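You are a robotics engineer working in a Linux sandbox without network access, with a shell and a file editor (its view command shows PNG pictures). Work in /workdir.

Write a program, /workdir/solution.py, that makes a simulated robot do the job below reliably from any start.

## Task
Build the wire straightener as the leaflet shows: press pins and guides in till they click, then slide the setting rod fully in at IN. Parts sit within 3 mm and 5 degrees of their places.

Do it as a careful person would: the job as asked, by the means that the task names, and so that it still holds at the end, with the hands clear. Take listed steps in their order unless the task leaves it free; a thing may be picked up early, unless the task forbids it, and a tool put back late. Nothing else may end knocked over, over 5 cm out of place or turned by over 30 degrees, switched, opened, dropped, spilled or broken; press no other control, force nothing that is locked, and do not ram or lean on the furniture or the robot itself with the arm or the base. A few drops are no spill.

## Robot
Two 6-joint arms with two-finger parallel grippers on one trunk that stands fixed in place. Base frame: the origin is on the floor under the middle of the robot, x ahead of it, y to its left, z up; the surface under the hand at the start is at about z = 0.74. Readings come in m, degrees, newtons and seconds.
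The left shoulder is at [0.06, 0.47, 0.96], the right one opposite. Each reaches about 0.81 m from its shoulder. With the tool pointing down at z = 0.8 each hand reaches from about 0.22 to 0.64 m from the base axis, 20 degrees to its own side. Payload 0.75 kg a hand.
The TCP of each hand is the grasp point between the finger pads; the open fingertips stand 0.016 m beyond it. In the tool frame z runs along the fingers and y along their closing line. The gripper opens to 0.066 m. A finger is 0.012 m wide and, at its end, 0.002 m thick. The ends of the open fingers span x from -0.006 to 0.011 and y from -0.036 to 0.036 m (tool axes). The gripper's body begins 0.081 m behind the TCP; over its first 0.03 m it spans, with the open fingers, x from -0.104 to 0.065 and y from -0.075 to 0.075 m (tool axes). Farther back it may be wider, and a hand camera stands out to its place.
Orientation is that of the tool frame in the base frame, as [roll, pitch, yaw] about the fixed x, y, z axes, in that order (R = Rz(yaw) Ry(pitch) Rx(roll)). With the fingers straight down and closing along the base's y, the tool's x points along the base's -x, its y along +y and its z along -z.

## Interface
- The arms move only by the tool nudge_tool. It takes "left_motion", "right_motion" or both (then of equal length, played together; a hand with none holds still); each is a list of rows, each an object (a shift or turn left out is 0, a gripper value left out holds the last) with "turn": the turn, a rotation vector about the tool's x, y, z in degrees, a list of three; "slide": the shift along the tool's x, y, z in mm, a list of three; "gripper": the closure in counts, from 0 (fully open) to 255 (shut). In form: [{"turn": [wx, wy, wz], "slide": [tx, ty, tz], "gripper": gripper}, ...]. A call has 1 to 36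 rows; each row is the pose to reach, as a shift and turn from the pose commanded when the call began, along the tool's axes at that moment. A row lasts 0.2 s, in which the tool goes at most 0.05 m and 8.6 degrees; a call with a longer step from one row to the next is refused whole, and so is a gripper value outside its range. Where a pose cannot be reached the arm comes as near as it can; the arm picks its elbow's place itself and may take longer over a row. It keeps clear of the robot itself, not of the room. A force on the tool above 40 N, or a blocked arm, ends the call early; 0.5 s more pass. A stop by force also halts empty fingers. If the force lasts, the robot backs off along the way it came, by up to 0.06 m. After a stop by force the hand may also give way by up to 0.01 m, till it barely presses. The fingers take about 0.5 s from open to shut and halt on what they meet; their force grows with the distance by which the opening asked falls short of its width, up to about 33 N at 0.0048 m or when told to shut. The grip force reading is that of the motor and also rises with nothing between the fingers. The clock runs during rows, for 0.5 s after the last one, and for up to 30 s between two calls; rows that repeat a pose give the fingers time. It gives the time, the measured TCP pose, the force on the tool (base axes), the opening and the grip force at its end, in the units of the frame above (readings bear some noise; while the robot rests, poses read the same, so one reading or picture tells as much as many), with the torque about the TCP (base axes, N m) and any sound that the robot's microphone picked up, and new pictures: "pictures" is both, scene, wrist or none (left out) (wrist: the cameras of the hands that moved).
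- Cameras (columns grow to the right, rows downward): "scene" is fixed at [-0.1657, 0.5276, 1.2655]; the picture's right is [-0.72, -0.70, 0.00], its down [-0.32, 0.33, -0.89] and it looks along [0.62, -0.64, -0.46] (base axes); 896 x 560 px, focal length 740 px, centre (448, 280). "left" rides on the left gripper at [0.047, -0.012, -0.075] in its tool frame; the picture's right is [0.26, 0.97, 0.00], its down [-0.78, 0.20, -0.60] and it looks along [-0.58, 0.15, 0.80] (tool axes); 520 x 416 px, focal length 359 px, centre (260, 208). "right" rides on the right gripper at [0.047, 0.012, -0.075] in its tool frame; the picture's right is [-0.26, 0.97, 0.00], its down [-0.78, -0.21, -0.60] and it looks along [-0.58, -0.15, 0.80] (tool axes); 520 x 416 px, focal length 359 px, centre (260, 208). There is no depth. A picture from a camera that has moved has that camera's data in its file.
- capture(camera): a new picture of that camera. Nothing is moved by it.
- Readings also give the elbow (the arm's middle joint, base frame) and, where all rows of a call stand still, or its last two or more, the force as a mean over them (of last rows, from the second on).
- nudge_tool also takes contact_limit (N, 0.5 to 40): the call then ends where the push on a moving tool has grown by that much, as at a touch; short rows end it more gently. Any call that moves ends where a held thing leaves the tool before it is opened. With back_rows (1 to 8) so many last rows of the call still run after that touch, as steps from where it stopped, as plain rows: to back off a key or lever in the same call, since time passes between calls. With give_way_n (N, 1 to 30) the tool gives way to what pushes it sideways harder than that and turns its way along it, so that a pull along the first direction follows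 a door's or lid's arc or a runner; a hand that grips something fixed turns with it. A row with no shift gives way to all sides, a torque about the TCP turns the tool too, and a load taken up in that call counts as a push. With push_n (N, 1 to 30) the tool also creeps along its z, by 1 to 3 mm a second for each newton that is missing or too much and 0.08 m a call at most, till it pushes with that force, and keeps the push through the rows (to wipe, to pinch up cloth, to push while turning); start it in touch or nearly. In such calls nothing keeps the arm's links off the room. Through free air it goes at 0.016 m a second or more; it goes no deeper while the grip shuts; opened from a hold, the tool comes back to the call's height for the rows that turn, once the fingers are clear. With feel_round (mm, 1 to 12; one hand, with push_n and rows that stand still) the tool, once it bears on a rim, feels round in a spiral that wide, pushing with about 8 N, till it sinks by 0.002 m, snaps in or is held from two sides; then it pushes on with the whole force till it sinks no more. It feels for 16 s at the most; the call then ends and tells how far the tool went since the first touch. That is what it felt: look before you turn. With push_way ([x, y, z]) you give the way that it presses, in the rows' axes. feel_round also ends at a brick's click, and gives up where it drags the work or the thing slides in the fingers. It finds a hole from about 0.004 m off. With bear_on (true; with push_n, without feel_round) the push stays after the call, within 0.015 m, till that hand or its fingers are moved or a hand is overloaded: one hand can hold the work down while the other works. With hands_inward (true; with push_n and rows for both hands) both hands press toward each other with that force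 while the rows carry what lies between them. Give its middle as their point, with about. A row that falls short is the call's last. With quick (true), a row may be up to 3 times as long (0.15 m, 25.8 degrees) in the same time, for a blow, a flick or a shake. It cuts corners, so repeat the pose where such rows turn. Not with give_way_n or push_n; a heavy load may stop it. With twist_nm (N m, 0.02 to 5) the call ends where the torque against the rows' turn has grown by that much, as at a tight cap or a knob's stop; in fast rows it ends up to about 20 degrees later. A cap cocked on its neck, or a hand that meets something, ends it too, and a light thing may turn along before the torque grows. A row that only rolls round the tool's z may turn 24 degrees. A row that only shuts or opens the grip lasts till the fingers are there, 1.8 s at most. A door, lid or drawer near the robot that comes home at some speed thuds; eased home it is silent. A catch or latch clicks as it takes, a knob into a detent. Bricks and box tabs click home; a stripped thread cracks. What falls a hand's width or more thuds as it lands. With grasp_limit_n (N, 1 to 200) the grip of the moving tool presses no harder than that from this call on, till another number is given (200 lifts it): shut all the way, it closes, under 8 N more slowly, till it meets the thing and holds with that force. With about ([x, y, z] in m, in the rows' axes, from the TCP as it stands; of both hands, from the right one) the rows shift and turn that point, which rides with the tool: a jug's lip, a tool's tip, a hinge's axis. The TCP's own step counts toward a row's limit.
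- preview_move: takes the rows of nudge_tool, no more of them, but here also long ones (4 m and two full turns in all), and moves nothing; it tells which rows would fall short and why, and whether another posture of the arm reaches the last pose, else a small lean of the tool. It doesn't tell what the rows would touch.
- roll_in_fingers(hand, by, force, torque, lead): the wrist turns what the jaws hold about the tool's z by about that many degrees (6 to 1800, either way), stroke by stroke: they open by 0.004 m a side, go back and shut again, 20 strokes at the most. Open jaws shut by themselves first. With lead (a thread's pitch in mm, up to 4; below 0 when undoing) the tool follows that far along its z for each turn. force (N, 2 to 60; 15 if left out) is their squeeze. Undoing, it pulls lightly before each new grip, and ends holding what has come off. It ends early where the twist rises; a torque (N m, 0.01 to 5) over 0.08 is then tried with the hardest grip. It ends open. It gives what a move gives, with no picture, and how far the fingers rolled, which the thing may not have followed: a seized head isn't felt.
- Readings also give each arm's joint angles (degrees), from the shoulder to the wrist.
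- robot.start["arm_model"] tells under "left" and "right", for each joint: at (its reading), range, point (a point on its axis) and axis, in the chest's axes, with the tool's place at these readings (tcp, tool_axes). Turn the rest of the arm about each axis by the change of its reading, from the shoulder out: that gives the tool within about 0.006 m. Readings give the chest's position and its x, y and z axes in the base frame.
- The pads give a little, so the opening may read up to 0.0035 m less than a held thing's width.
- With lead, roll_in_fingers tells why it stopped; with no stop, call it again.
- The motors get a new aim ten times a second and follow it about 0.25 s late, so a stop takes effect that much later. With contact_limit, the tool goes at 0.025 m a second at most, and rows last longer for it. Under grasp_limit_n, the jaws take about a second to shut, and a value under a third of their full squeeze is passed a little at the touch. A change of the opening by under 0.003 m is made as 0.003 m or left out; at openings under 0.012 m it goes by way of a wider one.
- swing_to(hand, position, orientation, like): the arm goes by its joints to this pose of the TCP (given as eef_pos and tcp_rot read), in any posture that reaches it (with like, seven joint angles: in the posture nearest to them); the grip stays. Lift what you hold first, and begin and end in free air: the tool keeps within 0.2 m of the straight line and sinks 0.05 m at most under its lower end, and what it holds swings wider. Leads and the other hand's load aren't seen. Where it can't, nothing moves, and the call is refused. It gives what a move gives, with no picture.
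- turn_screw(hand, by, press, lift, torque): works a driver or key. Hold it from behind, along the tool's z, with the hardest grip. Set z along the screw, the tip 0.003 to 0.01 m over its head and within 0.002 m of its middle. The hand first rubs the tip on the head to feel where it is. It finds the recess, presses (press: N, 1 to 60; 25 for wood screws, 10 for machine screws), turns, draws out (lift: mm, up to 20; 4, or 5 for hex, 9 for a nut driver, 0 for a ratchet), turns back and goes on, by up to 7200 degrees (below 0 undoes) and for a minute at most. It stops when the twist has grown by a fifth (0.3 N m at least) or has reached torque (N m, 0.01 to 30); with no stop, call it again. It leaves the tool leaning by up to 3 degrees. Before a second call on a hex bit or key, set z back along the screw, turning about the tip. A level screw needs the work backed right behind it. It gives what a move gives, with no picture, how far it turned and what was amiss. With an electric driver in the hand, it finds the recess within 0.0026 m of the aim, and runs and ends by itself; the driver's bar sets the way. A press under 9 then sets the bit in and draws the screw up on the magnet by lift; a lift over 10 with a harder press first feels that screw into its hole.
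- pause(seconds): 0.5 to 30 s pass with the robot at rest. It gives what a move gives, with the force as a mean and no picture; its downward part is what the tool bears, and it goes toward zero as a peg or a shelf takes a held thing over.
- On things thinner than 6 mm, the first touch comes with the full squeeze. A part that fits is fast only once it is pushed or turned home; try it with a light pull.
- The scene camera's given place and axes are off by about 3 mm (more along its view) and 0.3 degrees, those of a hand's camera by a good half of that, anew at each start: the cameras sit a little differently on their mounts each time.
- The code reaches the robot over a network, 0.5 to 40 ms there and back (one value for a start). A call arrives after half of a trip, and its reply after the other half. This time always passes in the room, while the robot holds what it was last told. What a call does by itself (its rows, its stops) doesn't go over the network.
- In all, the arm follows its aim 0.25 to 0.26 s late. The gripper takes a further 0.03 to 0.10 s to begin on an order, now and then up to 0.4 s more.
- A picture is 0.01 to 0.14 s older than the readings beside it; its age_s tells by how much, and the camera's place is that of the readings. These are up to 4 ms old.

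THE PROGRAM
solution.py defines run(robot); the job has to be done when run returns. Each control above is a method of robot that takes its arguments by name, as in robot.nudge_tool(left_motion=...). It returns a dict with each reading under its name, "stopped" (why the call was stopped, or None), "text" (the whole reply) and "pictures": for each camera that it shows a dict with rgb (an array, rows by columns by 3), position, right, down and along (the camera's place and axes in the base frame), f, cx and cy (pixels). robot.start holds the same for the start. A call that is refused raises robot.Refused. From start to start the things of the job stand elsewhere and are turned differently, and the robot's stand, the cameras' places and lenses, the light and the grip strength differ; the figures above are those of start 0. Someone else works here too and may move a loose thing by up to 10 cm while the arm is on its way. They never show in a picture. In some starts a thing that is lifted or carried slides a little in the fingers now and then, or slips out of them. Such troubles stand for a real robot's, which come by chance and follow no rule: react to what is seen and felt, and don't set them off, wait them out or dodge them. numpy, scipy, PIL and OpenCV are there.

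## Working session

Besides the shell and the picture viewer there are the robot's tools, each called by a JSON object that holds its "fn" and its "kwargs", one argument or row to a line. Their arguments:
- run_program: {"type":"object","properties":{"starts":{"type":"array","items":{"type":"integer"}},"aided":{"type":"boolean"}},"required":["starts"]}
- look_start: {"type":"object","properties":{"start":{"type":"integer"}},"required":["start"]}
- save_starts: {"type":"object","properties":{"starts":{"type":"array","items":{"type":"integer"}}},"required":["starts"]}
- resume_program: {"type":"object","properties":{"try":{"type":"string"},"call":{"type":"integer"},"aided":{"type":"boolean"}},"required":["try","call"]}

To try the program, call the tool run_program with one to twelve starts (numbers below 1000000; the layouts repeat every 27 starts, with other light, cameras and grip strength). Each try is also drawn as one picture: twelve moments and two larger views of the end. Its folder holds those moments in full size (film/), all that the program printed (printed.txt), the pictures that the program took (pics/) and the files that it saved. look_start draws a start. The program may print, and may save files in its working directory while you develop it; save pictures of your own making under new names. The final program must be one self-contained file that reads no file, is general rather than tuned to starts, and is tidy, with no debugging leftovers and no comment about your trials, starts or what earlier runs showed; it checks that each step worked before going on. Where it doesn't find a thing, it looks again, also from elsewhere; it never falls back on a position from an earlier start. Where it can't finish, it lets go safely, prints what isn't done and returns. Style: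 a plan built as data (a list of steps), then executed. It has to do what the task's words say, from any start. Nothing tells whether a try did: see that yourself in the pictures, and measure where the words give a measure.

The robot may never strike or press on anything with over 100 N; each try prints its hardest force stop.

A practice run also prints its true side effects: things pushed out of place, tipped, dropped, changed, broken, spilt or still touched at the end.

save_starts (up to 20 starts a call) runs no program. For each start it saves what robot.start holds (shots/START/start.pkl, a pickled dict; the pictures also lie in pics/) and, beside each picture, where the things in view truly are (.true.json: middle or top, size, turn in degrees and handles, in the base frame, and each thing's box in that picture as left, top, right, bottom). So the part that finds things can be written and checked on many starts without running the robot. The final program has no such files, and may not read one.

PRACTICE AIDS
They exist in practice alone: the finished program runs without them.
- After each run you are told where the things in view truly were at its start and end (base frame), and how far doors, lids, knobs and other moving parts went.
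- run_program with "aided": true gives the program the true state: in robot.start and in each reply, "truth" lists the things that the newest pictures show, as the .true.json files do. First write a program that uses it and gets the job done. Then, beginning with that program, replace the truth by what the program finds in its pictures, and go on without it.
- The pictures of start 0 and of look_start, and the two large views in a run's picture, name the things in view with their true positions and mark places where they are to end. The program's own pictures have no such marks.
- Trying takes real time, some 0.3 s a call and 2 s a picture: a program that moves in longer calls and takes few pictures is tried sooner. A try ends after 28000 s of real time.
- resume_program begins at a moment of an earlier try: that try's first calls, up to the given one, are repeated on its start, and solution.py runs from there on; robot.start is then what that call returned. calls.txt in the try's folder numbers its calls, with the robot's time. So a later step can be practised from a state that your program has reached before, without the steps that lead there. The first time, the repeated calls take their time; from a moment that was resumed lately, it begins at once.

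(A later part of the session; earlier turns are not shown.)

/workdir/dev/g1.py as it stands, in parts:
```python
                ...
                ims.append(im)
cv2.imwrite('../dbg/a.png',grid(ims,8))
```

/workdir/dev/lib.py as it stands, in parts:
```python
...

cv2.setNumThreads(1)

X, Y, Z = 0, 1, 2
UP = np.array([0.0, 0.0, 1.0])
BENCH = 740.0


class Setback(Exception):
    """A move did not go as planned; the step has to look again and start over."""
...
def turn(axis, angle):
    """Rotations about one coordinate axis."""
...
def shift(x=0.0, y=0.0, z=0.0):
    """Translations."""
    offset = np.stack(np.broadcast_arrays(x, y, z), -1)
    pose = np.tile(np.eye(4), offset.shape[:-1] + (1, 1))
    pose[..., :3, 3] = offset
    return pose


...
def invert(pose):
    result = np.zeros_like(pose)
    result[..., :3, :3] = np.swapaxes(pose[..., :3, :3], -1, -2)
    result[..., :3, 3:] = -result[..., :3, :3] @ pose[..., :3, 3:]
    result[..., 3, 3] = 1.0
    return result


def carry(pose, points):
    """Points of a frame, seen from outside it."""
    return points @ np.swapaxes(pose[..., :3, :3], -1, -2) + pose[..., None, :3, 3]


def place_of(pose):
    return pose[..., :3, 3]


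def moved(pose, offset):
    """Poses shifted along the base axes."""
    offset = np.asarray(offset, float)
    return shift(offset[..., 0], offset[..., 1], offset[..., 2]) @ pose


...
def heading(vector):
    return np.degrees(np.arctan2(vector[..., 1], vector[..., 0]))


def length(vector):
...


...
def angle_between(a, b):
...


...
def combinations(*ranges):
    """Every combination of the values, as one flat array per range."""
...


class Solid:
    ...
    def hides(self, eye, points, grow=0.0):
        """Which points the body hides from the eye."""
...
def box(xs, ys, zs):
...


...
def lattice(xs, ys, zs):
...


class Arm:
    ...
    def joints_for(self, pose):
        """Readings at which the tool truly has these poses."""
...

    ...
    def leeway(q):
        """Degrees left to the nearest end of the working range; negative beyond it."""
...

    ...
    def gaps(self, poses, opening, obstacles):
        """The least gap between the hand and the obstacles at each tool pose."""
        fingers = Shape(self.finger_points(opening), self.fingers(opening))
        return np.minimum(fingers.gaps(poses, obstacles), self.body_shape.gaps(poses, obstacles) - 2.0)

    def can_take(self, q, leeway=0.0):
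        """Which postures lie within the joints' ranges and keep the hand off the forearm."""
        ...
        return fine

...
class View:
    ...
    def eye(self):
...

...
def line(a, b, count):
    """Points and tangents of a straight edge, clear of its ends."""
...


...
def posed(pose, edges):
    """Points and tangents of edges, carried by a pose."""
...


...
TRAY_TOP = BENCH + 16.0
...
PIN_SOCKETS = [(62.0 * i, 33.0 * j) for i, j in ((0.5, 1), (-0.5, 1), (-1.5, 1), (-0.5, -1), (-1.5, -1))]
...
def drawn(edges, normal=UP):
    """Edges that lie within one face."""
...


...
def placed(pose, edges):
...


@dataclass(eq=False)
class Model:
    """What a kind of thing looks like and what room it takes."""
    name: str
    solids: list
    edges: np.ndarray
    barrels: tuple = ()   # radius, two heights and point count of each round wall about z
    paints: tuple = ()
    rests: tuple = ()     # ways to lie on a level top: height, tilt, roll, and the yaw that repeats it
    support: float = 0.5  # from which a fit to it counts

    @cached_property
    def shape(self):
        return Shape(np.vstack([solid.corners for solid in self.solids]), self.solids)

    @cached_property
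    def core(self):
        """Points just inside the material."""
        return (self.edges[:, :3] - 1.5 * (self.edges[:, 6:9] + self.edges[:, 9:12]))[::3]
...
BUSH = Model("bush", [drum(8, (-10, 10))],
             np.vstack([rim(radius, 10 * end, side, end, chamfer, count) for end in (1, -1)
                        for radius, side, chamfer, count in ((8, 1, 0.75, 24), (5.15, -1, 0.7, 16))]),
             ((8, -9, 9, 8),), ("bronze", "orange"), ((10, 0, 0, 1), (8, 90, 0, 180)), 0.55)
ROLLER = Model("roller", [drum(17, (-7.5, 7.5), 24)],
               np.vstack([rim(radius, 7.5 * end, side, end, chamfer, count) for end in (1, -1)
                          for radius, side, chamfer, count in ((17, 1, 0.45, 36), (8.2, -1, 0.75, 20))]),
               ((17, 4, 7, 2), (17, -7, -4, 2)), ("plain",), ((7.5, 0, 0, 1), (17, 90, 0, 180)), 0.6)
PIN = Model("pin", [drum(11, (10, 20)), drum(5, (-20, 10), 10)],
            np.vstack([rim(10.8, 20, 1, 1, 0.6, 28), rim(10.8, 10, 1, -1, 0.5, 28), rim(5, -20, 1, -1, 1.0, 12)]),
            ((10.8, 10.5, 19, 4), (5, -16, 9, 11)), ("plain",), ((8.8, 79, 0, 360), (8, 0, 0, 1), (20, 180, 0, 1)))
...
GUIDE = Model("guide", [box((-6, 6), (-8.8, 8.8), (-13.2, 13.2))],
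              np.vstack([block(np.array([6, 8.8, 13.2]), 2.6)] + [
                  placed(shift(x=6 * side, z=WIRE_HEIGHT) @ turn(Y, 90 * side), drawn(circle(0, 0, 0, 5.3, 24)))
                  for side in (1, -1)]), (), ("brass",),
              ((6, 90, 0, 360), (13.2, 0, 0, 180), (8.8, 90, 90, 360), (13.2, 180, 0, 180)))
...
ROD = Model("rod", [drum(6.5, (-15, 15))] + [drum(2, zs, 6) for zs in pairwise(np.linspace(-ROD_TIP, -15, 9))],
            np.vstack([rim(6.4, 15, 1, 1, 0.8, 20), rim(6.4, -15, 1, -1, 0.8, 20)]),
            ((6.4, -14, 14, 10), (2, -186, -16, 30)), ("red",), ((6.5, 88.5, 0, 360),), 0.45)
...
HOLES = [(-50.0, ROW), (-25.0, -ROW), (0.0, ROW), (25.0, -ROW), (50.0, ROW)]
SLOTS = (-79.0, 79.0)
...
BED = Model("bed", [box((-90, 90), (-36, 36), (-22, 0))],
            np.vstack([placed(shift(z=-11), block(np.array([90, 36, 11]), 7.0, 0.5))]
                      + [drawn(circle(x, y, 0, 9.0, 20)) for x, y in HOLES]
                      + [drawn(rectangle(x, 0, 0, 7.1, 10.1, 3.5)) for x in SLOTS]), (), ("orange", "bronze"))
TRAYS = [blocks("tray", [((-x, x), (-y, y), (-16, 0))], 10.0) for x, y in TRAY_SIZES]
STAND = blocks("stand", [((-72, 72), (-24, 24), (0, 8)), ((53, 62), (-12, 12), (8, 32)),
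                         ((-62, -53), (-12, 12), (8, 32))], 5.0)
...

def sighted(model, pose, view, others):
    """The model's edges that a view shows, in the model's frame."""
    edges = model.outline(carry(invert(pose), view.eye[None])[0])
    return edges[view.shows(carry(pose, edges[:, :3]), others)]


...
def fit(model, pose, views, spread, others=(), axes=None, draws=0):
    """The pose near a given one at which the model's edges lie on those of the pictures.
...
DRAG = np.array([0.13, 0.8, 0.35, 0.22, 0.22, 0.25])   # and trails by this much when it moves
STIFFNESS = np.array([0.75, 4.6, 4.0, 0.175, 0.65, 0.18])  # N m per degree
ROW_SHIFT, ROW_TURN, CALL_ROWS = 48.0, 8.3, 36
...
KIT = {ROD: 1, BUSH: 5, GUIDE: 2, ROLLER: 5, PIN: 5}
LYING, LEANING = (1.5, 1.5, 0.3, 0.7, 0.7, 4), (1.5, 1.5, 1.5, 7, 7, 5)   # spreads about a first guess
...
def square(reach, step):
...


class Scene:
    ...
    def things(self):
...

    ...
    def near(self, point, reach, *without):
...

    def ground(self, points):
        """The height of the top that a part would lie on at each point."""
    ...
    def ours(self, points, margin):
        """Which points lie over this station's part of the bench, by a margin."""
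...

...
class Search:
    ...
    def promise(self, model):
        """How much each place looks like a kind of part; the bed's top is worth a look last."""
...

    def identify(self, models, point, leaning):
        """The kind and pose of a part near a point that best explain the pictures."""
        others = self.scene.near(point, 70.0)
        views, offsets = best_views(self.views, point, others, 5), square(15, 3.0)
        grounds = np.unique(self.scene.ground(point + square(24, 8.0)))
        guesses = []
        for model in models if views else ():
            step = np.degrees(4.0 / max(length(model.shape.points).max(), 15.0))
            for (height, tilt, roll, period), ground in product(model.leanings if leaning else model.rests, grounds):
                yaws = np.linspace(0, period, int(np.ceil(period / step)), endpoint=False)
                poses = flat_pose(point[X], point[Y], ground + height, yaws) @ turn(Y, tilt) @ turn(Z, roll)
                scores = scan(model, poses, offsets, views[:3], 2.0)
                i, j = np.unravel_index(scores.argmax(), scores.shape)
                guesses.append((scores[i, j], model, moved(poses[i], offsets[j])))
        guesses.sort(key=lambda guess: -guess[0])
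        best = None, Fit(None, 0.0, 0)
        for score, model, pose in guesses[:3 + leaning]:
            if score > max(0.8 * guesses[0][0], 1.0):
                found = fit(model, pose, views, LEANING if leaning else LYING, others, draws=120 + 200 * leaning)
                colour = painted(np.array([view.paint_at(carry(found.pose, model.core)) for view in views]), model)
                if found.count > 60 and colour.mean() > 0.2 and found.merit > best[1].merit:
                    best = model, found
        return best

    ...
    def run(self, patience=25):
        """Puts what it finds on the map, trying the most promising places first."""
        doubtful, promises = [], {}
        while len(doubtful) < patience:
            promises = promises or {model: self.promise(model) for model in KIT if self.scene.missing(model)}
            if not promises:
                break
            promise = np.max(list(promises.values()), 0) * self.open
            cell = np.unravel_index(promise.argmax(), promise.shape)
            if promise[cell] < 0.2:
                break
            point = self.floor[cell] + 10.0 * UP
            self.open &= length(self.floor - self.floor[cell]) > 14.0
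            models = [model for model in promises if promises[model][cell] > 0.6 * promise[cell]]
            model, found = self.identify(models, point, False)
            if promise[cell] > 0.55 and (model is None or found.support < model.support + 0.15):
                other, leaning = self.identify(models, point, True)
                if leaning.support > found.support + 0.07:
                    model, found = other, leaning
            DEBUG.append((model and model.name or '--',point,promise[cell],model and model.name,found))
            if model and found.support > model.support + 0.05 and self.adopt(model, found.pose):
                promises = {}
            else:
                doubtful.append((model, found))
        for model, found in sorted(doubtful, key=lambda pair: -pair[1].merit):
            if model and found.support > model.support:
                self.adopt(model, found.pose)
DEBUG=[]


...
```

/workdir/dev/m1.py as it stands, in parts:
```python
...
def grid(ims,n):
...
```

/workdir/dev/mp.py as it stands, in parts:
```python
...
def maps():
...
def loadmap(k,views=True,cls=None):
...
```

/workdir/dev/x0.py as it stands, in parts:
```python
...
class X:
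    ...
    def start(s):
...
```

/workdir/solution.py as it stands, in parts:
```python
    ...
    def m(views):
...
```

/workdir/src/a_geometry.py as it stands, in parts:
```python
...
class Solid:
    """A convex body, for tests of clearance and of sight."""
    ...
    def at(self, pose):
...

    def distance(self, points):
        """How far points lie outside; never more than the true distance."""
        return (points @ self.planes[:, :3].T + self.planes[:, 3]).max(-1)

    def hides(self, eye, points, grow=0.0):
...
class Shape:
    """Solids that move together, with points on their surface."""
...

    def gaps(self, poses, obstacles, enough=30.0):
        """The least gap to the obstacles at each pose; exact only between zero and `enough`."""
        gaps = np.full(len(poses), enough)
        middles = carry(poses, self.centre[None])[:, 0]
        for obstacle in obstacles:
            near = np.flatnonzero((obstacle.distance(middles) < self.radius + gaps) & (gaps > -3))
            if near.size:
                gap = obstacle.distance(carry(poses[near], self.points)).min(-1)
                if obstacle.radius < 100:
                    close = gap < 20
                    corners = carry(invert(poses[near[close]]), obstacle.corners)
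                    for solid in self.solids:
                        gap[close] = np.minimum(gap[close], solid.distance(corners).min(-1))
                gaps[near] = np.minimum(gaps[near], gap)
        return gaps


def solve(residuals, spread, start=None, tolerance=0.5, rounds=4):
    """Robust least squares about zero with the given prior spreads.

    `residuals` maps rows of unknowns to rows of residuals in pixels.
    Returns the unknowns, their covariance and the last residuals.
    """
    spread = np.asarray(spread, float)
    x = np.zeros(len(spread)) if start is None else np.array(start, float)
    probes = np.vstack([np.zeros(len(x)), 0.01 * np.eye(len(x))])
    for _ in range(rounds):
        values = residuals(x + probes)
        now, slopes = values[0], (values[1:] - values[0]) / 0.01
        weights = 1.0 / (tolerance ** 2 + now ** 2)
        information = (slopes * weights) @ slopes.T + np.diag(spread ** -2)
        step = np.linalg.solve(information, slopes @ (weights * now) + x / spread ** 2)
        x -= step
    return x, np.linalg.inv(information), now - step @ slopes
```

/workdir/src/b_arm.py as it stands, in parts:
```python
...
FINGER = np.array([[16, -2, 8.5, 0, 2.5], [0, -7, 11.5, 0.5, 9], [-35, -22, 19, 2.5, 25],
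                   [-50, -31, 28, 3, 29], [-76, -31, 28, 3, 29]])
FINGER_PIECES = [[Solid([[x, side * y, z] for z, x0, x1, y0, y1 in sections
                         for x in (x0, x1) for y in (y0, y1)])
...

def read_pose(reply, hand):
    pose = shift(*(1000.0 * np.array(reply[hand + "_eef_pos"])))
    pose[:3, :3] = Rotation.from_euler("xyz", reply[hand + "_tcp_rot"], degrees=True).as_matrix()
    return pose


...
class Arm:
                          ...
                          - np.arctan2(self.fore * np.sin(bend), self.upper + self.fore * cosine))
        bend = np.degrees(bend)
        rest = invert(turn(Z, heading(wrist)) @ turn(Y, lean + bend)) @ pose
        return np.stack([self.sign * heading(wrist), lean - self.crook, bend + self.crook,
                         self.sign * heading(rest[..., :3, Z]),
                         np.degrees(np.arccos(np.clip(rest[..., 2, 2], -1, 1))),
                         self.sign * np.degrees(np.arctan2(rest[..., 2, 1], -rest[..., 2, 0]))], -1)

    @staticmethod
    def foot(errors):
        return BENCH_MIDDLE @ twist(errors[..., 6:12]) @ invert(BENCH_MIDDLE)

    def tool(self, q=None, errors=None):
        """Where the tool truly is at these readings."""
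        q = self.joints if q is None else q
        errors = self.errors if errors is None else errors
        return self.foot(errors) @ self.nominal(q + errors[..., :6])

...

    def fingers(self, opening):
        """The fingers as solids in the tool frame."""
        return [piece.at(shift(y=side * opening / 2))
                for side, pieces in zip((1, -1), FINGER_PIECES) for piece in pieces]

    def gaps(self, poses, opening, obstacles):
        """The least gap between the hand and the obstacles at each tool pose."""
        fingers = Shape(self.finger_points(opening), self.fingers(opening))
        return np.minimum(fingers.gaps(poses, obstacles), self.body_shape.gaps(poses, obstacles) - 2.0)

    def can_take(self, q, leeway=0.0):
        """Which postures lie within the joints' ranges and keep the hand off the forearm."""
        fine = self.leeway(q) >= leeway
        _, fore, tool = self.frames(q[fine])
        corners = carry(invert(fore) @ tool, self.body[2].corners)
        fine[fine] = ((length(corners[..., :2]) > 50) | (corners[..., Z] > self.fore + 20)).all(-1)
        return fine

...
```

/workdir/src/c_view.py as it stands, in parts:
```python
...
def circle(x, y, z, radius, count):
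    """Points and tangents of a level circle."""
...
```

View /workdir/dbg/a.png

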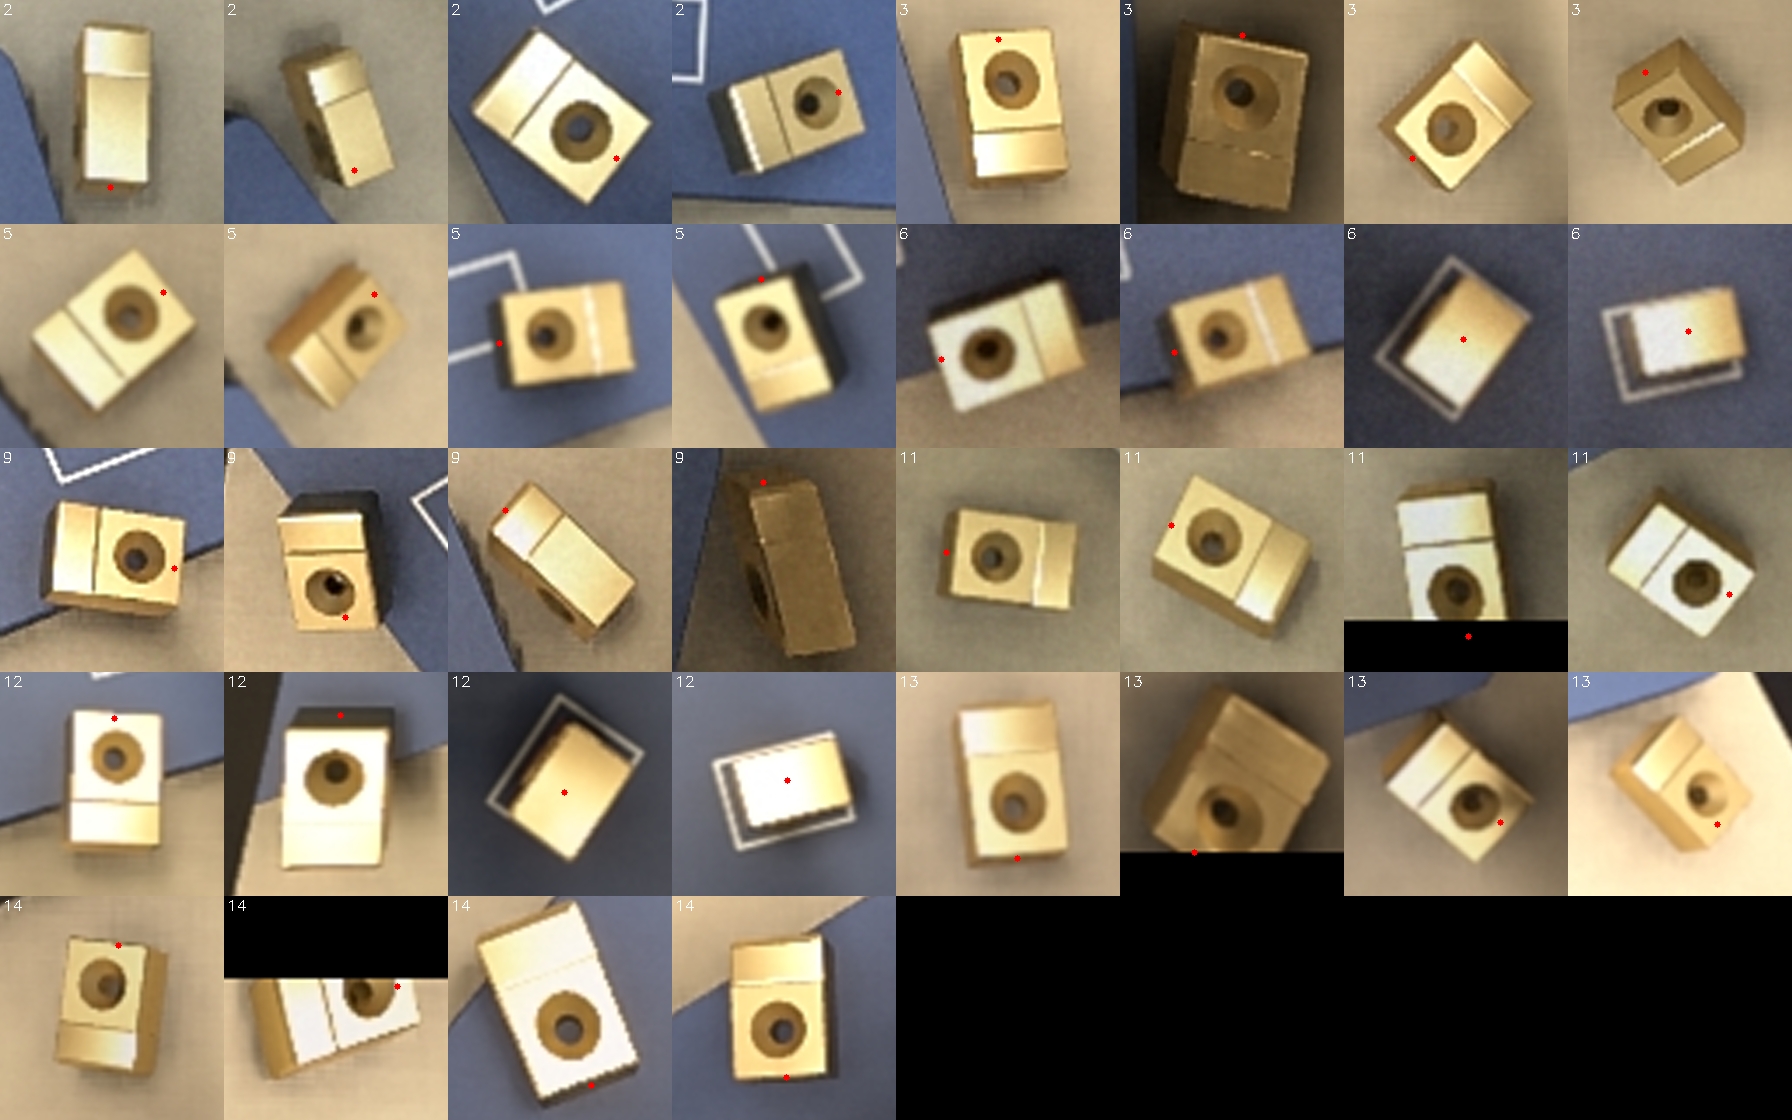

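```bash
cd /workdir && python - <<'E'
p='src/e_models.py'; s=open(p).read()
s=s.replace('''                  for side in (1, -1)]), (), ("brass",),''','''                  for side in (1, -1)] + [
                  placed(turn(Z, yaw), drawn(line((x, -y, -4.5), (x, y, -4.5), 9), (1.0, 0.0, 0.0)))
                  for yaw, x, y in ((0, 6, 8.8), (90, 8.8, 6), (180, 6, 8.8), (270, 8.8, 6))]), (), ("brass",),''')
s=s.replace('''def sighted(model, pose, view, others):''','''@dataclass
class Assembly:
    """Things that stand fixed to each other and are fitted to pictures as one."""
    members: list

    def outline(self, eye):
        solids = [(thing, solid) for thing in self.members for solid in thing.solids]
        edges = []
        for thing in self.members:
            own = np.hstack(posed(thing.pose, thing.model.outline(carry(invert(thing.pose), eye[None])[0])))
            for owner, solid in solids:
                if owner is not thing:
                    own = own[~solid.hides(eye, own[:, :3], -0.3)]
            edges.append(own)
        return np.vstack(edges)


def sighted(model, pose, view, others):''')
s+='''

def fit_part(model, pose, views, spread, others=(), axes=None, draws=0):
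    """Like `fit`, and tries a guide end for end as well."""
    found = fit(model, pose, views, spread, others, axes, draws)
    if model is GUIDE:
        return max(found, fit(model, found.pose @ turn(X, 180), views, spread, others, axes), key=lambda f: f.merit)
    return found
'''
open(p,'w').write(s)
p='src/h_find.py'; s=open(p).read()
s=s.replace("found = fit(model, pose, views, LEANING if leaning else LYING, others, draws=120 + 200 * leaning)","found = fit_part(model, pose, views, LEANING if leaning else LYING, others, draws=120 + 200 * leaning)")
s=s.replace("            DEBUG.append((model and model.name or '--',point,promise[cell],model and model.name,found))\n","            log('   search',point,'%.2f'%promise[cell],model and model.name,'%.2f %d'%(found.support,found.count))  #DBG\n")
s=s.replace("DEBUG=[]\n","")
open(p,'w').write(s)
p='src/a_geometry.py'; s=open(p).read()
s=s.replace("cv2.setNumThreads(1)\n","cv2.setNumThreads(1)\nLOG = []; np.set_printoptions(linewidth=200, suppress=True, precision=1)  #DBG\ndef log(*a): [f(*a) for f in LOG]  #DBG\nSHOW = []  #DBG\ndef show(*a): [f(*a) for f in SHOW]  #DBG\n")
open(p,'w').write(s)
p='src/b_arm.py'; s=open(p).read()
s=s.replace("self.body_shape.gaps(poses, obstacles) - 2.0)","self.body_shape.gaps(poses, obstacles) - 4.0)")
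open(p,'w').write(s)
p='src/f_motion.py'; s=open(p).read()
s=s.replace("STIFFNESS = np.array([0.75, 4.6, 4.0, 0.175, 0.65, 0.18])  # N m per degree","STIFFNESS = np.array([1.5, 4.7, 5.0, 0.175, 2.0, 0.18])    # N m per degree")
open(p,'w').write(s)
E
cat > dev/build.py <<'E'
import glob,sys
def source(final=False):
    s=''.join(open(f).read() for f in sorted(glob.glob('/workdir/src/*.py'))).rstrip()+'\n'
    return ''.join(l for l in s.splitlines(True) if not(final and l.rstrip().endswith('#DBG')))
if __name__=='__main__':
    open('/workdir/dev/lib.py','w').write(source())
    if 'final' in sys.argv: open('/workdir/solution.py','w').write(source(True))
E
cat > src/i_grips.py <<'E'


# ------------------------------------------------------------------ grips

@dataclass(eq=False)
class Seat:
    """A place in the bed: how deep its part enters, and how much of that takes a press."""
    model: Model
    pose: np.ndarray
    depth: float
    click: float = 0.0


@dataclass
class Grips:
    """Poses of the tool in a part's frame, and the turns that leave the part looking the same."""
    poses: np.ndarray
    widths: np.ndarray
    worth: np.ndarray
    seating: np.ndarray   # whether the part can be set into the bed in this grip
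    symmetries: np.ndarray


def pinches(width, frame=np.eye(4), lowest=None, tilts=range(-180, 180, 15)):
    """Grips that close along the frame's y; those for seating keep the fingertips at height `lowest`."""
    seating = lowest is not None
    tilt, depth = combinations(range(-55, 61, 5), (10, 12, 13.5)) if seating else combinations(tilts, (10, 12.5))
    drop = (16 - depth) * np.cos(np.radians(tilt)) + 5.25 * abs(np.sin(np.radians(tilt)))
    poses = frame @ shift(z=lowest + drop if seating else 0.0) @ turn(Y, 180 - tilt) @ shift(-3.0, 0.0, -depth)
    return poses, np.full(len(tilt), float(width)), 0.3 * (10 - depth), np.full(len(tilt), seating)


def grips(families, spin, flips):
    spins, flip = combinations(np.arange(0, 360, spin), flips)
    return Grips(*map(np.concatenate, zip(*families)), turn(X, flip) @ turn(Z, spins))


ACROSS = (-120, -105, -90, -75, 75, 90, 105, 120)
ENDWISE = turn(X, 90)
GRIPS = {
    BUSH: grips([pinches(16, lowest=-2.5), pinches(16, tilts=ACROSS), pinches(20, ENDWISE, tilts=[0])], 10, (0, 180)),
    ROLLER: grips([pinches(34, lowest=-6.5), pinches(34, tilts=ACROSS),
                   pinches(15, ENDWISE @ shift(z=9), tilts=[0])], 10, (0, 180)),
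    PIN: grips([pinches(21.6, lowest=10.5), pinches(21.6, shift(z=15), tilts=ACROSS),
                pinches(10, shift(z=-3), tilts=ACROSS + (-135, 135)), pinches(40, ENDWISE, tilts=[0])], 10, (0,)),
    GUIDE: grips([pinches(17.6, lowest=1.0), pinches(12, turn(Z, 90), lowest=1.0), pinches(17.6),
                  pinches(12, turn(Z, 90)), pinches(26.4, ENDWISE)], 180, (0,)),
    ROD: grips([pinches(13, tilts=range(-135, 136, 5))], 10, (0,))}
PAD = np.array([3.0, 0.0, 10.0])
LIFT = 30.0
NO = -np.inf


def levelled(model, pose):
    """A round part's pose, spun so that its y is level."""
    if model is GUIDE:
        return pose
    axis = pose[:3, Z]
    return shift(*place_of(pose)) @ turn(Z, heading(axis)) @ turn(Y, angle_between(axis, UP))


def ease(arm, tools, lift):
    """How easily the arm takes each tool pose and lifts from it; NO where it cannot."""
    worth = np.where(tools[..., Z, Z] < -0.45, 3.0, NO)
    for rise in (0.0, lift):
        open_ = worth > NO
        q = arm.joints_for(moved(tools[open_], rise * UP))
        worth[open_] = np.where(arm.can_take(q, 1.5), np.minimum(worth[open_], arm.leeway(q) / 4), NO)
    return worth


def rate(arm, tools, widths, obstacles, lift=LIFT):
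    """Ease of each tool pose plus the room that the hand has there; NO where it does not fit."""
    worth = ease(arm, tools, lift)
    widths = np.broadcast_to(widths, worth.shape)
    for width in np.unique(widths):
        for rise, extra, least, weight in ((1.5, 4, 1.5, 0.8), (1.5, 12, NO, 0.4), (15, 4, 1.5, 0.2)):
            chosen = (worth > NO) & (widths == width)
            gaps = arm.gaps(moved(tools[chosen], rise * UP), width + extra, obstacles)
            worth[chosen] += np.where(gaps > least, weight * np.clip(gaps, 0, 5), NO)
    return worth


@dataclass
class Move:
    """One hand takes a part to a pose."""
    worth: float
    arm: Arm
    thing: Thing
    grip: np.ndarray   # the tool in the part's frame
    width: float
    goal: np.ndarray
    final: bool


class Planner:
    """Chooses the part, the hand and the grip for a seat."""

    def __init__(self, arms, scene):
        self.arms, self.scene = arms, scene

    def options(self, arm, model, pose, without, chosen=True, lift=LIFT):
        """Each grip's worth on a part in this pose, and the tool's pose in the part's frame."""
        table = GRIPS[model]
        local = table.symmetries @ table.poses[:, None]
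        chosen = np.broadcast_to(chosen, len(local))
        worth = np.full(local.shape[:2], NO)
        worth[chosen] = rate(arm, pose @ local[chosen], table.widths[chosen, None],
                             self.scene.near(place_of(pose), 200.0, without), lift)
        return worth.max(1), local[np.arange(len(local)), worth.argmax(1)]

    def picks(self, thing):
        thing.pose = levelled(thing.model, thing.pose)
        return {arm: self.options(arm, thing.model, thing.pose, thing) for arm in self.arms}

    def seatings(self, seat):
        """For each arm, each grip's worth at a seat; upright grips are worth more."""
        table = GRIPS[seat.model]
        upright = table.worth - angle_between(table.poses[:, :3, Z], -UP) / 25.0
        pose = self.scene.bed.pose @ seat.pose @ shift(z=seat.click)
        return {arm: upright + self.options(arm, seat.model, pose, None, table.seating, seat.depth + 20)[0]
                for arm in self.arms}

    def direct(self, thing, picks, seatings, goal):
        moves = []
        for arm, (worth, local) in picks.items():
            best = np.argmax(worth + seatings[arm])
            moves.append(Move(worth[best] + seatings[arm][best], arm, thing, local[best],
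                              GRIPS[thing.model].widths[best], goal, True))
        return max(moves, key=lambda move: move.worth)

    def free_spots(self, thing):
        """Level places with room around them, and how much."""
        scene = self.scene
        spots = scene.middle + lattice(np.arange(-200, 201, 10), np.arange(-300, 301, 10), [0])
        spots[:, Z] = scene.ground(spots)
        room = np.where(scene.ours(spots, 45.0) & np.isin(spots[:, Z], (BENCH, TRAY_TOP))
                        & (scene.ground(spots[:, None] + square(24, 24)) == spots[:, Z:]).all(1), 60.0, 0.0)
        for solid in scene.solids(thing):
            higher = solid.corners[:, Z].max() > spots[:, Z] + 1
            room[higher] = np.minimum(room[higher], solid.distance(spots[higher] + 10 * UP))
        for socket in carry(scene.trays[1].pose, np.pad(PIN_SOCKETS, ((0, 0), (0, 1)))):
            room[length(spots - socket) < 30] = 0.0
        chosen = []
        for k in np.argsort(-room)[:np.count_nonzero(room > 26)]:
            if (length(spots[chosen] - spots[k]) > 35).all():
                chosen.append(k)
        return spots[chosen], room[chosen]

    def prospects(self, model, rest, stops, worths):
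        """For each stop, roughly the best that some arm makes of it with the grips it may use."""
        table = GRIPS[model]
        floor = [box((-500, 500), (-500, 500), (-50, 0))]
        best = np.full(len(stops), NO)
        for arm, worth in worths.items():
            kinds, spins = combinations(np.flatnonzero(worth > NO), np.arange(len(table.symmetries)))
            tools = rest @ table.symmetries[spins] @ table.poses[kinds]
            fine = tools[:, Z, Z] < -0.45
            for width in np.unique(table.widths[kinds]):
                chosen = fine & (table.widths[kinds] == width)
                fine[chosen] = arm.gaps(tools[chosen], width + 8, floor) > 0.3
            ranked = np.flatnonzero(fine)[np.argsort(-worth[kinds[fine]])]
            ranked = ranked[::1 + len(ranked) * len(stops) // 30000]
            if ranked.size:
                ways = ease(arm, stops[:, None] @ tools[ranked], LIFT) + worth[kinds[ranked]]
                best = np.maximum(best, ways.max(1))
        return best

    def by_way_of_stop(self, thing, picks, seatings=None):
        """The move to a place on the bench, from where the part can be seated if that is asked for."""
        model, table = thing.model, GRIPS[thing.model]
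        spots, room = self.free_spots(thing)
        firsts = {arm: worth + table.worth for arm, (worth, _) in picks.items()}
        stops = []
        for height, tilt, roll, period in model.rests:
            if tilt == 180 or height == 8 and model is PIN:
                continue
            spot, yaw = combinations(np.arange(len(spots)), np.arange(0, period, 20))
            places = shift(*spots[spot].T) @ turn(Z, yaw)
            rest = shift(z=height) @ turn(Y, tilt) @ turn(Z, roll)
            worth = self.prospects(model, rest, places, firsts) + room[spot] / 15
            worth -= length(spots[spot] - thing.place) / 200 + 5.0 * (tilt == 90 and model is not GUIDE)
            if seatings is not None:
                fine = worth > NO
                worth[fine] += self.prospects(model, rest, places[fine], seatings)
            for k in range(len(spots)):
                best = np.argmax(np.where(spot == k, worth, NO))
                if spot[best] == k and worth[best] > NO:
                    stops.append((worth[best], places[best] @ rest))
        moves = []
        for rough, stop in sorted(stops, key=lambda pair: -pair[0])[:12]:
            there = {arm: self.options(arm, model, stop, thing, (firsts[arm] > NO) | (
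                seatings is not None and seatings[arm] > NO)) for arm in self.arms}
            move = self.direct(thing, picks, {arm: table.worth + there[arm][0] for arm in self.arms}, stop)
            onward = 0.0 if seatings is None else self.direct(thing, there, seatings, stop).worth
            move.worth, move.final = (move.worth + onward + rough) / 3, False
            moves += [move] if move.worth > NO else []
            if len(moves) == 3:
                break
        return max(moves, key=lambda move: move.worth, default=None)

    def plan(self, seat):
        """The next move toward filling a seat: straight there, to a stop, or a part out of the way."""
        seatings = self.seatings(seat)
        if max(worth.max() for worth in seatings.values()) == NO:
            raise Setback("no hand reaches the seat")
        picks = {thing: self.picks(thing) for thing in self.scene.loose if thing.model is seat.model}
        goal = self.scene.bed.pose @ seat.pose
        move = max((self.direct(thing, picks[thing], seatings, goal) for thing in picks), key=lambda move: move.worth)
        if move.worth > NO:
            return move
        for thing in sorted(picks, key=lambda thing: -max(worth.max() for worth, _ in picks[thing].values())):
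            move = self.by_way_of_stop(thing, picks[thing], seatings)
            if move:
                return move
        others = [(min(length(other.place - thing.place) for thing in picks), k)
                  for k, other in enumerate(self.scene.loose) if other.model not in (seat.model, ROD)]
        for distance, k in sorted(others):
            move = distance < 70 and self.by_way_of_stop(self.scene.loose[k], self.picks(self.scene.loose[k]))
            if move:
                return move
        raise Setback("no grip takes a %s" % seat.model.name)


def seats(bed):
    """The seats in the leaflet's order, those of a kind from far to near."""
    kinds = ([Seat(BUSH, shift(x, y, 6.0), 4.0) for x, y in HOLES],
             [Seat(ROLLER, shift(x, y, 7.5), 16.0) for x, y in HOLES],
             [Seat(PIN, shift(x, y, 6.0), 30.0, 3.0) for x, y in HOLES],
             [Seat(GUIDE, shift(x, 0, 3.0), 10.0, 1.5) for x in SLOTS])
    return [seat for kind in kinds for seat in sorted(kind, key=lambda seat: -place_of(bed @ seat.pose)[X])]
E
cat > dev/p1.py <<'E'
from mp import *
import sys
for k in list(map(int,sys.argv[1:])) or maps():
    e,_=loadmap(k,False); sc=e.scene; pl=Planner(e.arms,sc); out=[]; t0=time.time()
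    for seat in seats(sc.bed.pose):
        for n in range(4):
            try: m=pl.plan(seat)
            except Setback as s: out.append('!%s!'%s); sc.loose.remove([t for t in sc.loose if t.model is seat.model][0]); sc.fitted[seat]=seat.pose; break
            out.append('%s%s%s%.0f/%.0f'%(m.thing.model.name[0],m.arm.hand[0].upper(),'' if m.final else '>',angle_between((m.thing.pose@m.grip)[:3,2],-UP),m.worth))
            if m.final: sc.loose.remove(m.thing); sc.fitted[seat]=seat.pose; break
            m.thing.pose=m.goal
    print(k,'%.0fs'%(time.time()-t0),sum('>' in o for o in out),' '.join(out),flush=True)
E
export OMP_NUM_THREADS=1 OPENBLAS_NUM_THREADS=1; cd dev; python build.py; python p1.py 0 2 5 10
```

```text
0 52s 2 bL45/16 bR35/18 bR40/17 bR40/13 rL>30/8 !no grip takes a bush! rL40/10 rR39/12 rL39/12 rL46/8 rL25/12 pR45/17 pR39/18 pL34/18 pR21/15 pR26/15 !no hand reaches the seat! gR>1/19 gR35/14
2 59s 1 bR5/20 bR16/19 bL30/19 bL40/18 bL35/17 rL22/12 rL39/11 rL29/12 rL39/9 rL30/10 pR6/20 pR29/18 pR30/18 pR30/14 !no grip takes a pin! gR30/12 gR>0/16 gR40/14
5 62s 2 bR36/18 bR25/19 bR31/19 bR45/16 !no grip takes a bush! rR35/12 rR24/13 rR9/13 rR45/11 rL>24/17 rR15/14 pR36/19 pR19/19 pR11/20 pR35/16 pR>20/17 pR59/19 !no hand reaches the seat! gR44/13
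10 76s 4 bL39/18 bL39/17 bL31/19 bL46/17 bL35/19 rL41/12 rL34/11 rL35/12 rL45/9 rL35/12 pR>45/21 pL35/17 pR55/15 pR>45/21 pL34/17 pR40/18 pR>26/22 pL39/18 gR>36/20 gL35/15 !no grip takes a guide!
```

```bash
cd /workdir/dev; export OMP_NUM_THREADS=1 OPENBLAS_NUM_THREADS=1; python -m cProfile -s tottime p1.py 2 | head -22 | cut -c1-150
cat > p2.py <<'E'
from mp import *
import sys
def topview(sc,s=1.6,marks=()):
    W=np.full((int(560*s),int(800*s),3),235,'u1'); m=sc.middle
    px=lambda p:np.stack([(m[1]+400-p[...,1])*s,(m[0]+280-p[...,0])*s],-1).astype('i4')
    col=dict(bush=(200,120,40),roller=(255,255,255),pin=(120,120,120),guide=(220,200,60),rod=(220,30,30),bed=(250,140,60),tray=(90,110,190),stand=(60,80,160))
    for t in sorted(sc.things(),key=lambda t:max(so.corners[:,2].max() for so in t.solids) if t.model in KIT or t.model in TRAYS+[BED,STAND] else 0):
        for so in t.solids:
            h=cv2.convexHull(px(so.corners)); cv2.fillConvexPoly(W,h,col.get(t.model.name,(205,200,185))); cv2.polylines(W,[h],True,(0,0,0))
    cv2.putText(W,'IN',tuple(px(carry(sc.bed.pose,np.array([[-80,0,0.]]))[0]).tolist()),0,.5,(0,0,0),2)
    for p in marks: cv2.circle(W,tuple(px(p).tolist()),14,(255,0,255),2)
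    return W
if __name__=='__main__':
  ims=[]
  for k in map(int,sys.argv[1:]):
    e,_=loadmap(k,False); sc=e.scene; pl=Planner(e.arms,sc); bad=[]
    for t in sc.loose:
        if t.model is not ROD and max(w.max() for w,_ in pl.picks(t).values())==NO: bad.append(t.place); print(k,t.model.name,t.place,angle_between(t.pose[:3,2],UP).round(),heading(t.pose[:3,2]).round(),[round(float(min(o.distance(np.vstack([so.corners for so in t.solids])).min() for o in [oo])),1) for oo in sc.near(t.place,25,t)])
    print(k,'bed',sc.bed.place,heading(sc.bed.pose[:3,0]).round()); ims.append(topview(sc,1.1,bad))
  cv2.imwrite('../dbg/a.png',grid(ims,2))
E
python p2.py 0 2 5 10
```

```text
2 59s 1 bR5/20 bR16/19 bL30/19 bL40/18 bL35/17 rL22/12 rL39/11 rL29/12 rL39/9 rL30/10 pR6/20 pR29/18 pR30/18 pR30/14 !no grip takes a pin! gR30/12 gR>
         2495116 function calls (2480361 primitive calls) in 60.192 seconds

   Ordered by: internal time

   ncalls  tottime  percall  cumtime  percall filename:lineno(function)
    78489   24.777    0.000   45.676    0.001 lib.py:136(distance)
   139072   21.676    0.000   21.676    0.000 {method 'reduce' of 'numpy.ufunc' objects}
    29361    6.820    0.000    6.920    0.000 lib.py:78(carry)
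     1756    1.386    0.001   55.488    0.032 lib.py:167(gaps)
    18686    0.627    0.000    0.948    0.000 lib.py:70(invert)
      140    0.177    0.001   58.761    0.420 lib.py:1437(options)
    18686    0.174    0.000    0.208    0.000 numeric.py:98(zeros_like)
      298    0.167    0.001    0.452    0.002 lib.py:280(nominal_joints)
      296    0.165    0.001    0.390    0.001 lib.py:268(frames)
    15455    0.161    0.000    0.184    0.000 shape_base.py:380(stack)
    90114    0.161    0.000   20.962    0.000 {method 'max' of 'numpy.ndarray' objects}
     2510    0.143    0.000    0.258    0.000 lib.py:36(turn)
    36624    0.121    0.000    0.407    0.000 numeric.py:680(flatnonzero)
    86267    0.113    0.000    0.282    0.000 fromnumeric.py:51(_wrapfunc)
      140    0.110    0.001   58.022    0.414 lib.py:1407(rate)
    12490    0.080    0.000    0.189    0.000 lib.py:101(length)
0 bush [540.28 113.08 749.47] 0.0 -147.0 [0.5, -0.6]
0 bed [548.62 -18.64 762.  ] -1.0
2 pin [ 419.44 -170.54  748.25] 79.0 11.0 [-0.9, -0.6]
2 bed [487.62 -54.18 762.  ] -90.0
5 bush [531.01  10.05 749.41] 0.0 -69.0 [0.6, -0.6]
5 bed [ 575.36 -118.62  762.  ] -103.0
10 guide [ 637.36 -155.12  745.75] 89.0 -132.0 [2.7, -0.4]
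10 bed [591.37  49.38 762.  ] -117.0
```

View /workdir/dbg/a.png

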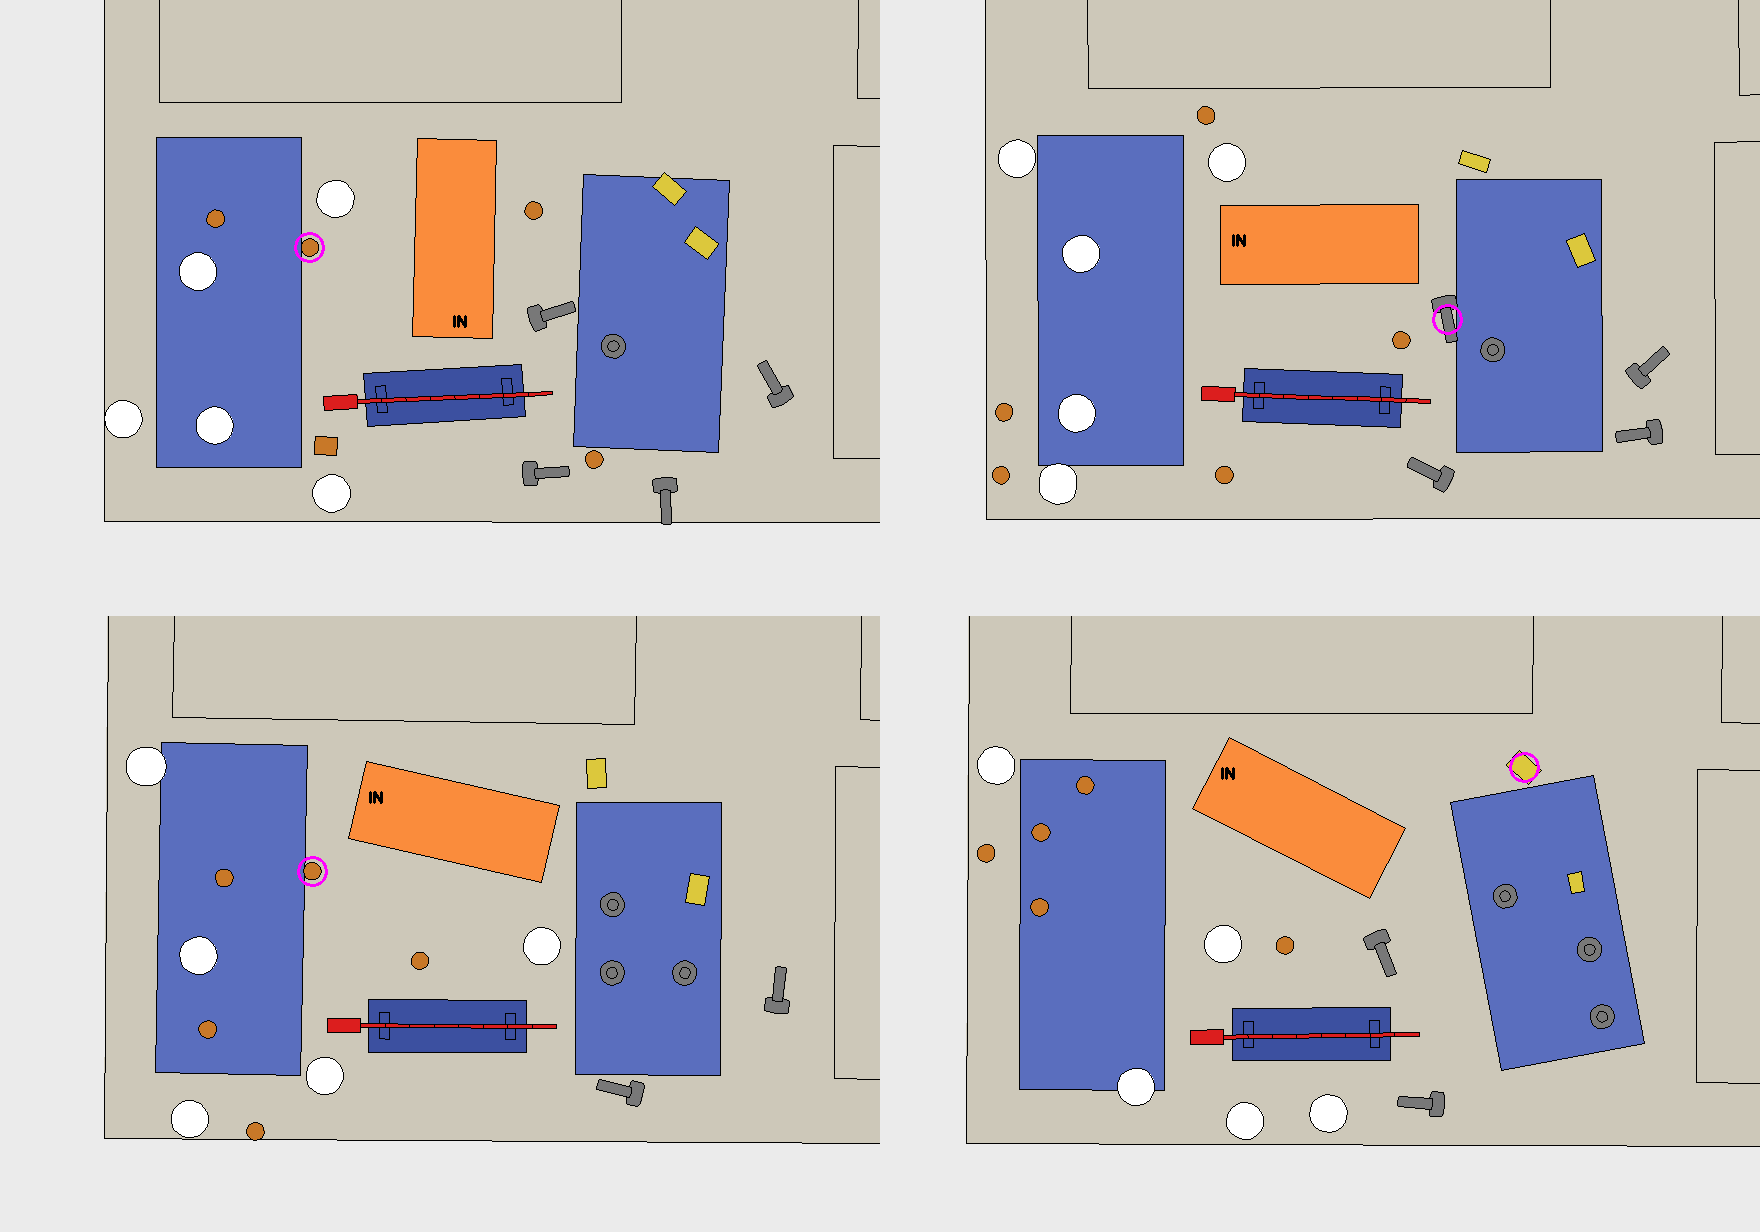

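```bash
cd /workdir && python - <<'E'
p='src/a_geometry.py'; s=open(p).read()
s=s.replace('''        return (points @ self.planes[:, :3].T + self.planes[:, 3]).max(-1)
''','''        heights = self.planes[:, :3] @ points.reshape(-1, 3).T
        heights += self.planes[:, 3:]
        return heights.max(0).reshape(points.shape[:-1])
''')
a=s.index('    def gaps(self, poses, obstacles, enough=30.0):'); b=s.index('def solve(')
s=s[:a]+'''    def gaps(self, poses, obstacles, enough=20.0):
        """The least gap to the obstacles at each pose; exact only between zero and `enough`."""
        gaps = np.full(len(poses), 1.0) * enough
        if not len(poses):
            return gaps
        middles = carry(poses, self.centre[None])[:, 0]
        middle = middles.mean(0)
        reach = length(middles - middle).max() + self.radius + gaps.max()
        for obstacle in obstacles:
            if obstacle.distance(middle) < reach:
                near = np.flatnonzero((obstacle.distance(middles) < self.radius + gaps) & (gaps > -3))
                points = (poses[near, :3, :3].reshape(-1, 3) @ self.points.T).reshape(len(near), 3, len(self.points))
                gap = obstacle.distance(np.moveaxis(points + poses[near, :3, 3:], 2, 0).swapaxes(1, 2)).min(0)
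                close = (gap < gaps[near] + 8) & (gap > -3)
                if obstacle.radius < 100 and close.any():
                    corners = carry(invert(poses[near[close]]), obstacle.corners)
                    for solid in self.solids:
                        gap[close] = np.minimum(gap[close], solid.distance(corners).min(-1))
                gaps[near] = np.minimum(gaps[near], gap)
        return gaps


'''+s[b:]
s=s.replace(".swapaxes(1, 2)).min(0)",").min(0)")
open(p,'w').write(s)
p='src/b_arm.py'; s=open(p).read()
a=s.index('    @staticmethod\n    def finger_points'); b=s.index('    def can_take')
s=s[:a]+'''    def fingers(self, opening):
        """The fingers as solids in the tool frame."""
        return [solid.at(shift(y=side * opening / 2))
                for side, pieces in FINGERS.items() for piece in pieces for solid in piece.solids]

    def gaps(self, poses, opening, obstacles, enough=20.0):
        """The least gap between the hand and the obstacles at each tool pose."""
        gaps = enough
        for side, pieces in FINGERS.items():
            for piece in pieces:
                gaps = piece.gaps(poses @ shift(y=side * opening / 2), obstacles, gaps)
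        return self.body_shape.gaps(poses, obstacles, gaps + 4.0) - 4.0

'''+s[b:]
a=s.index('FINGER_PIECES = '); b=s.index('def read_pose')
s=s[:a]+'''

def finger_piece(side, zs):
    """A stretch of one finger of the shut hand."""
    x0, x1, y0, y1 = (np.interp(np.negative(zs), -FINGER[:, 0], FINGER[:, k]) for k in range(1, 5))
    points = np.array([np.stack([x, side * y, zs], -1)
                       for x, y in ((x0, y0), (x1, y0), (x0, y1), (x1, y1), ((x0 + x1) / 2, y1))])
    return Shape(points.reshape(-1, 3), [Solid(points[:4, [0, len(zs) // 2, -1]].reshape(-1, 3))])


FINGERS = {side: [finger_piece(side, zs) for zs in ((16, 12, 8, 4, 0, -6, -13), (-13, -22, -35, -50, -62, -76))]
           for side in (1, -1)}


'''+s[b:]
open(p,'w').write(s)
p='src/i_grips.py'; s=open(p).read()
s=s.replace("width + extra, obstacles)\n","width + extra, obstacles, 5.0)\n").replace("width + 8, floor) > 0.3","width + 8, floor, 1.0) > 0.3")
open(p,'w').write(s)
E
export OMP_NUM_THREADS=1 OPENBLAS_NUM_THREADS=1; cd dev; python build.py;  python -m cProfile -s tottime p1.py 2 | head -16 | cut -c1-150; python -c "
from mp import *
e,_=loadmap(2,False); a=e.arms[0]; print(a.upper,a.fore,a.reach,a.crook)
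import json; print(np.array(e.rig.robot.start['arm_model']['left']['range']))"
```

```text
2 13s 1 bR5/20 bR16/19 bL30/19 bL40/18 bL35/17 rL22/12 rL39/11 rL29/12 rL39/9 rL30/10 pR6/20 pR29/18 pR30/18 pR30/14 !no grip takes a pin! gR30/12 gR>
         2631626 function calls (2616871 primitive calls) in 14.933 seconds

   Ordered by: internal time

   ncalls  tottime  percall  cumtime  percall filename:lineno(function)
    92569    4.192    0.000    5.937    0.000 lib.py:136(distance)
     4390    2.326    0.001   10.257    0.002 lib.py:169(gaps)
   151658    1.443    0.000    1.443    0.000 {method 'reduce' of 'numpy.ufunc' objects}
   226994    0.660    0.000    0.660    0.000 {method 'reshape' of 'numpy.ndarray' objects}
    11751    0.586    0.000    0.626    0.000 lib.py:78(carry)
    10677    0.379    0.000    0.544    0.000 lib.py:70(invert)
    35970    0.214    0.000    0.304    0.000 numeric.py:1420(normalize_axis_tuple)
      140    0.184    0.001   12.998    0.093 lib.py:1448(options)
      298    0.181    0.001    0.472    0.002 lib.py:296(nominal_joints)
      296    0.162    0.001    0.371    0.001 lib.py:284(frames)
305.8951617793259 299.97201536143336 199.72889125011437 11.223006712386361
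[[-175.  175.]
 [-104.   70.]
 [   0.    0.]
 [   2.  178.]
 [-175.  175.]
 [-105.  126.]
 [-175.  175.]]
```

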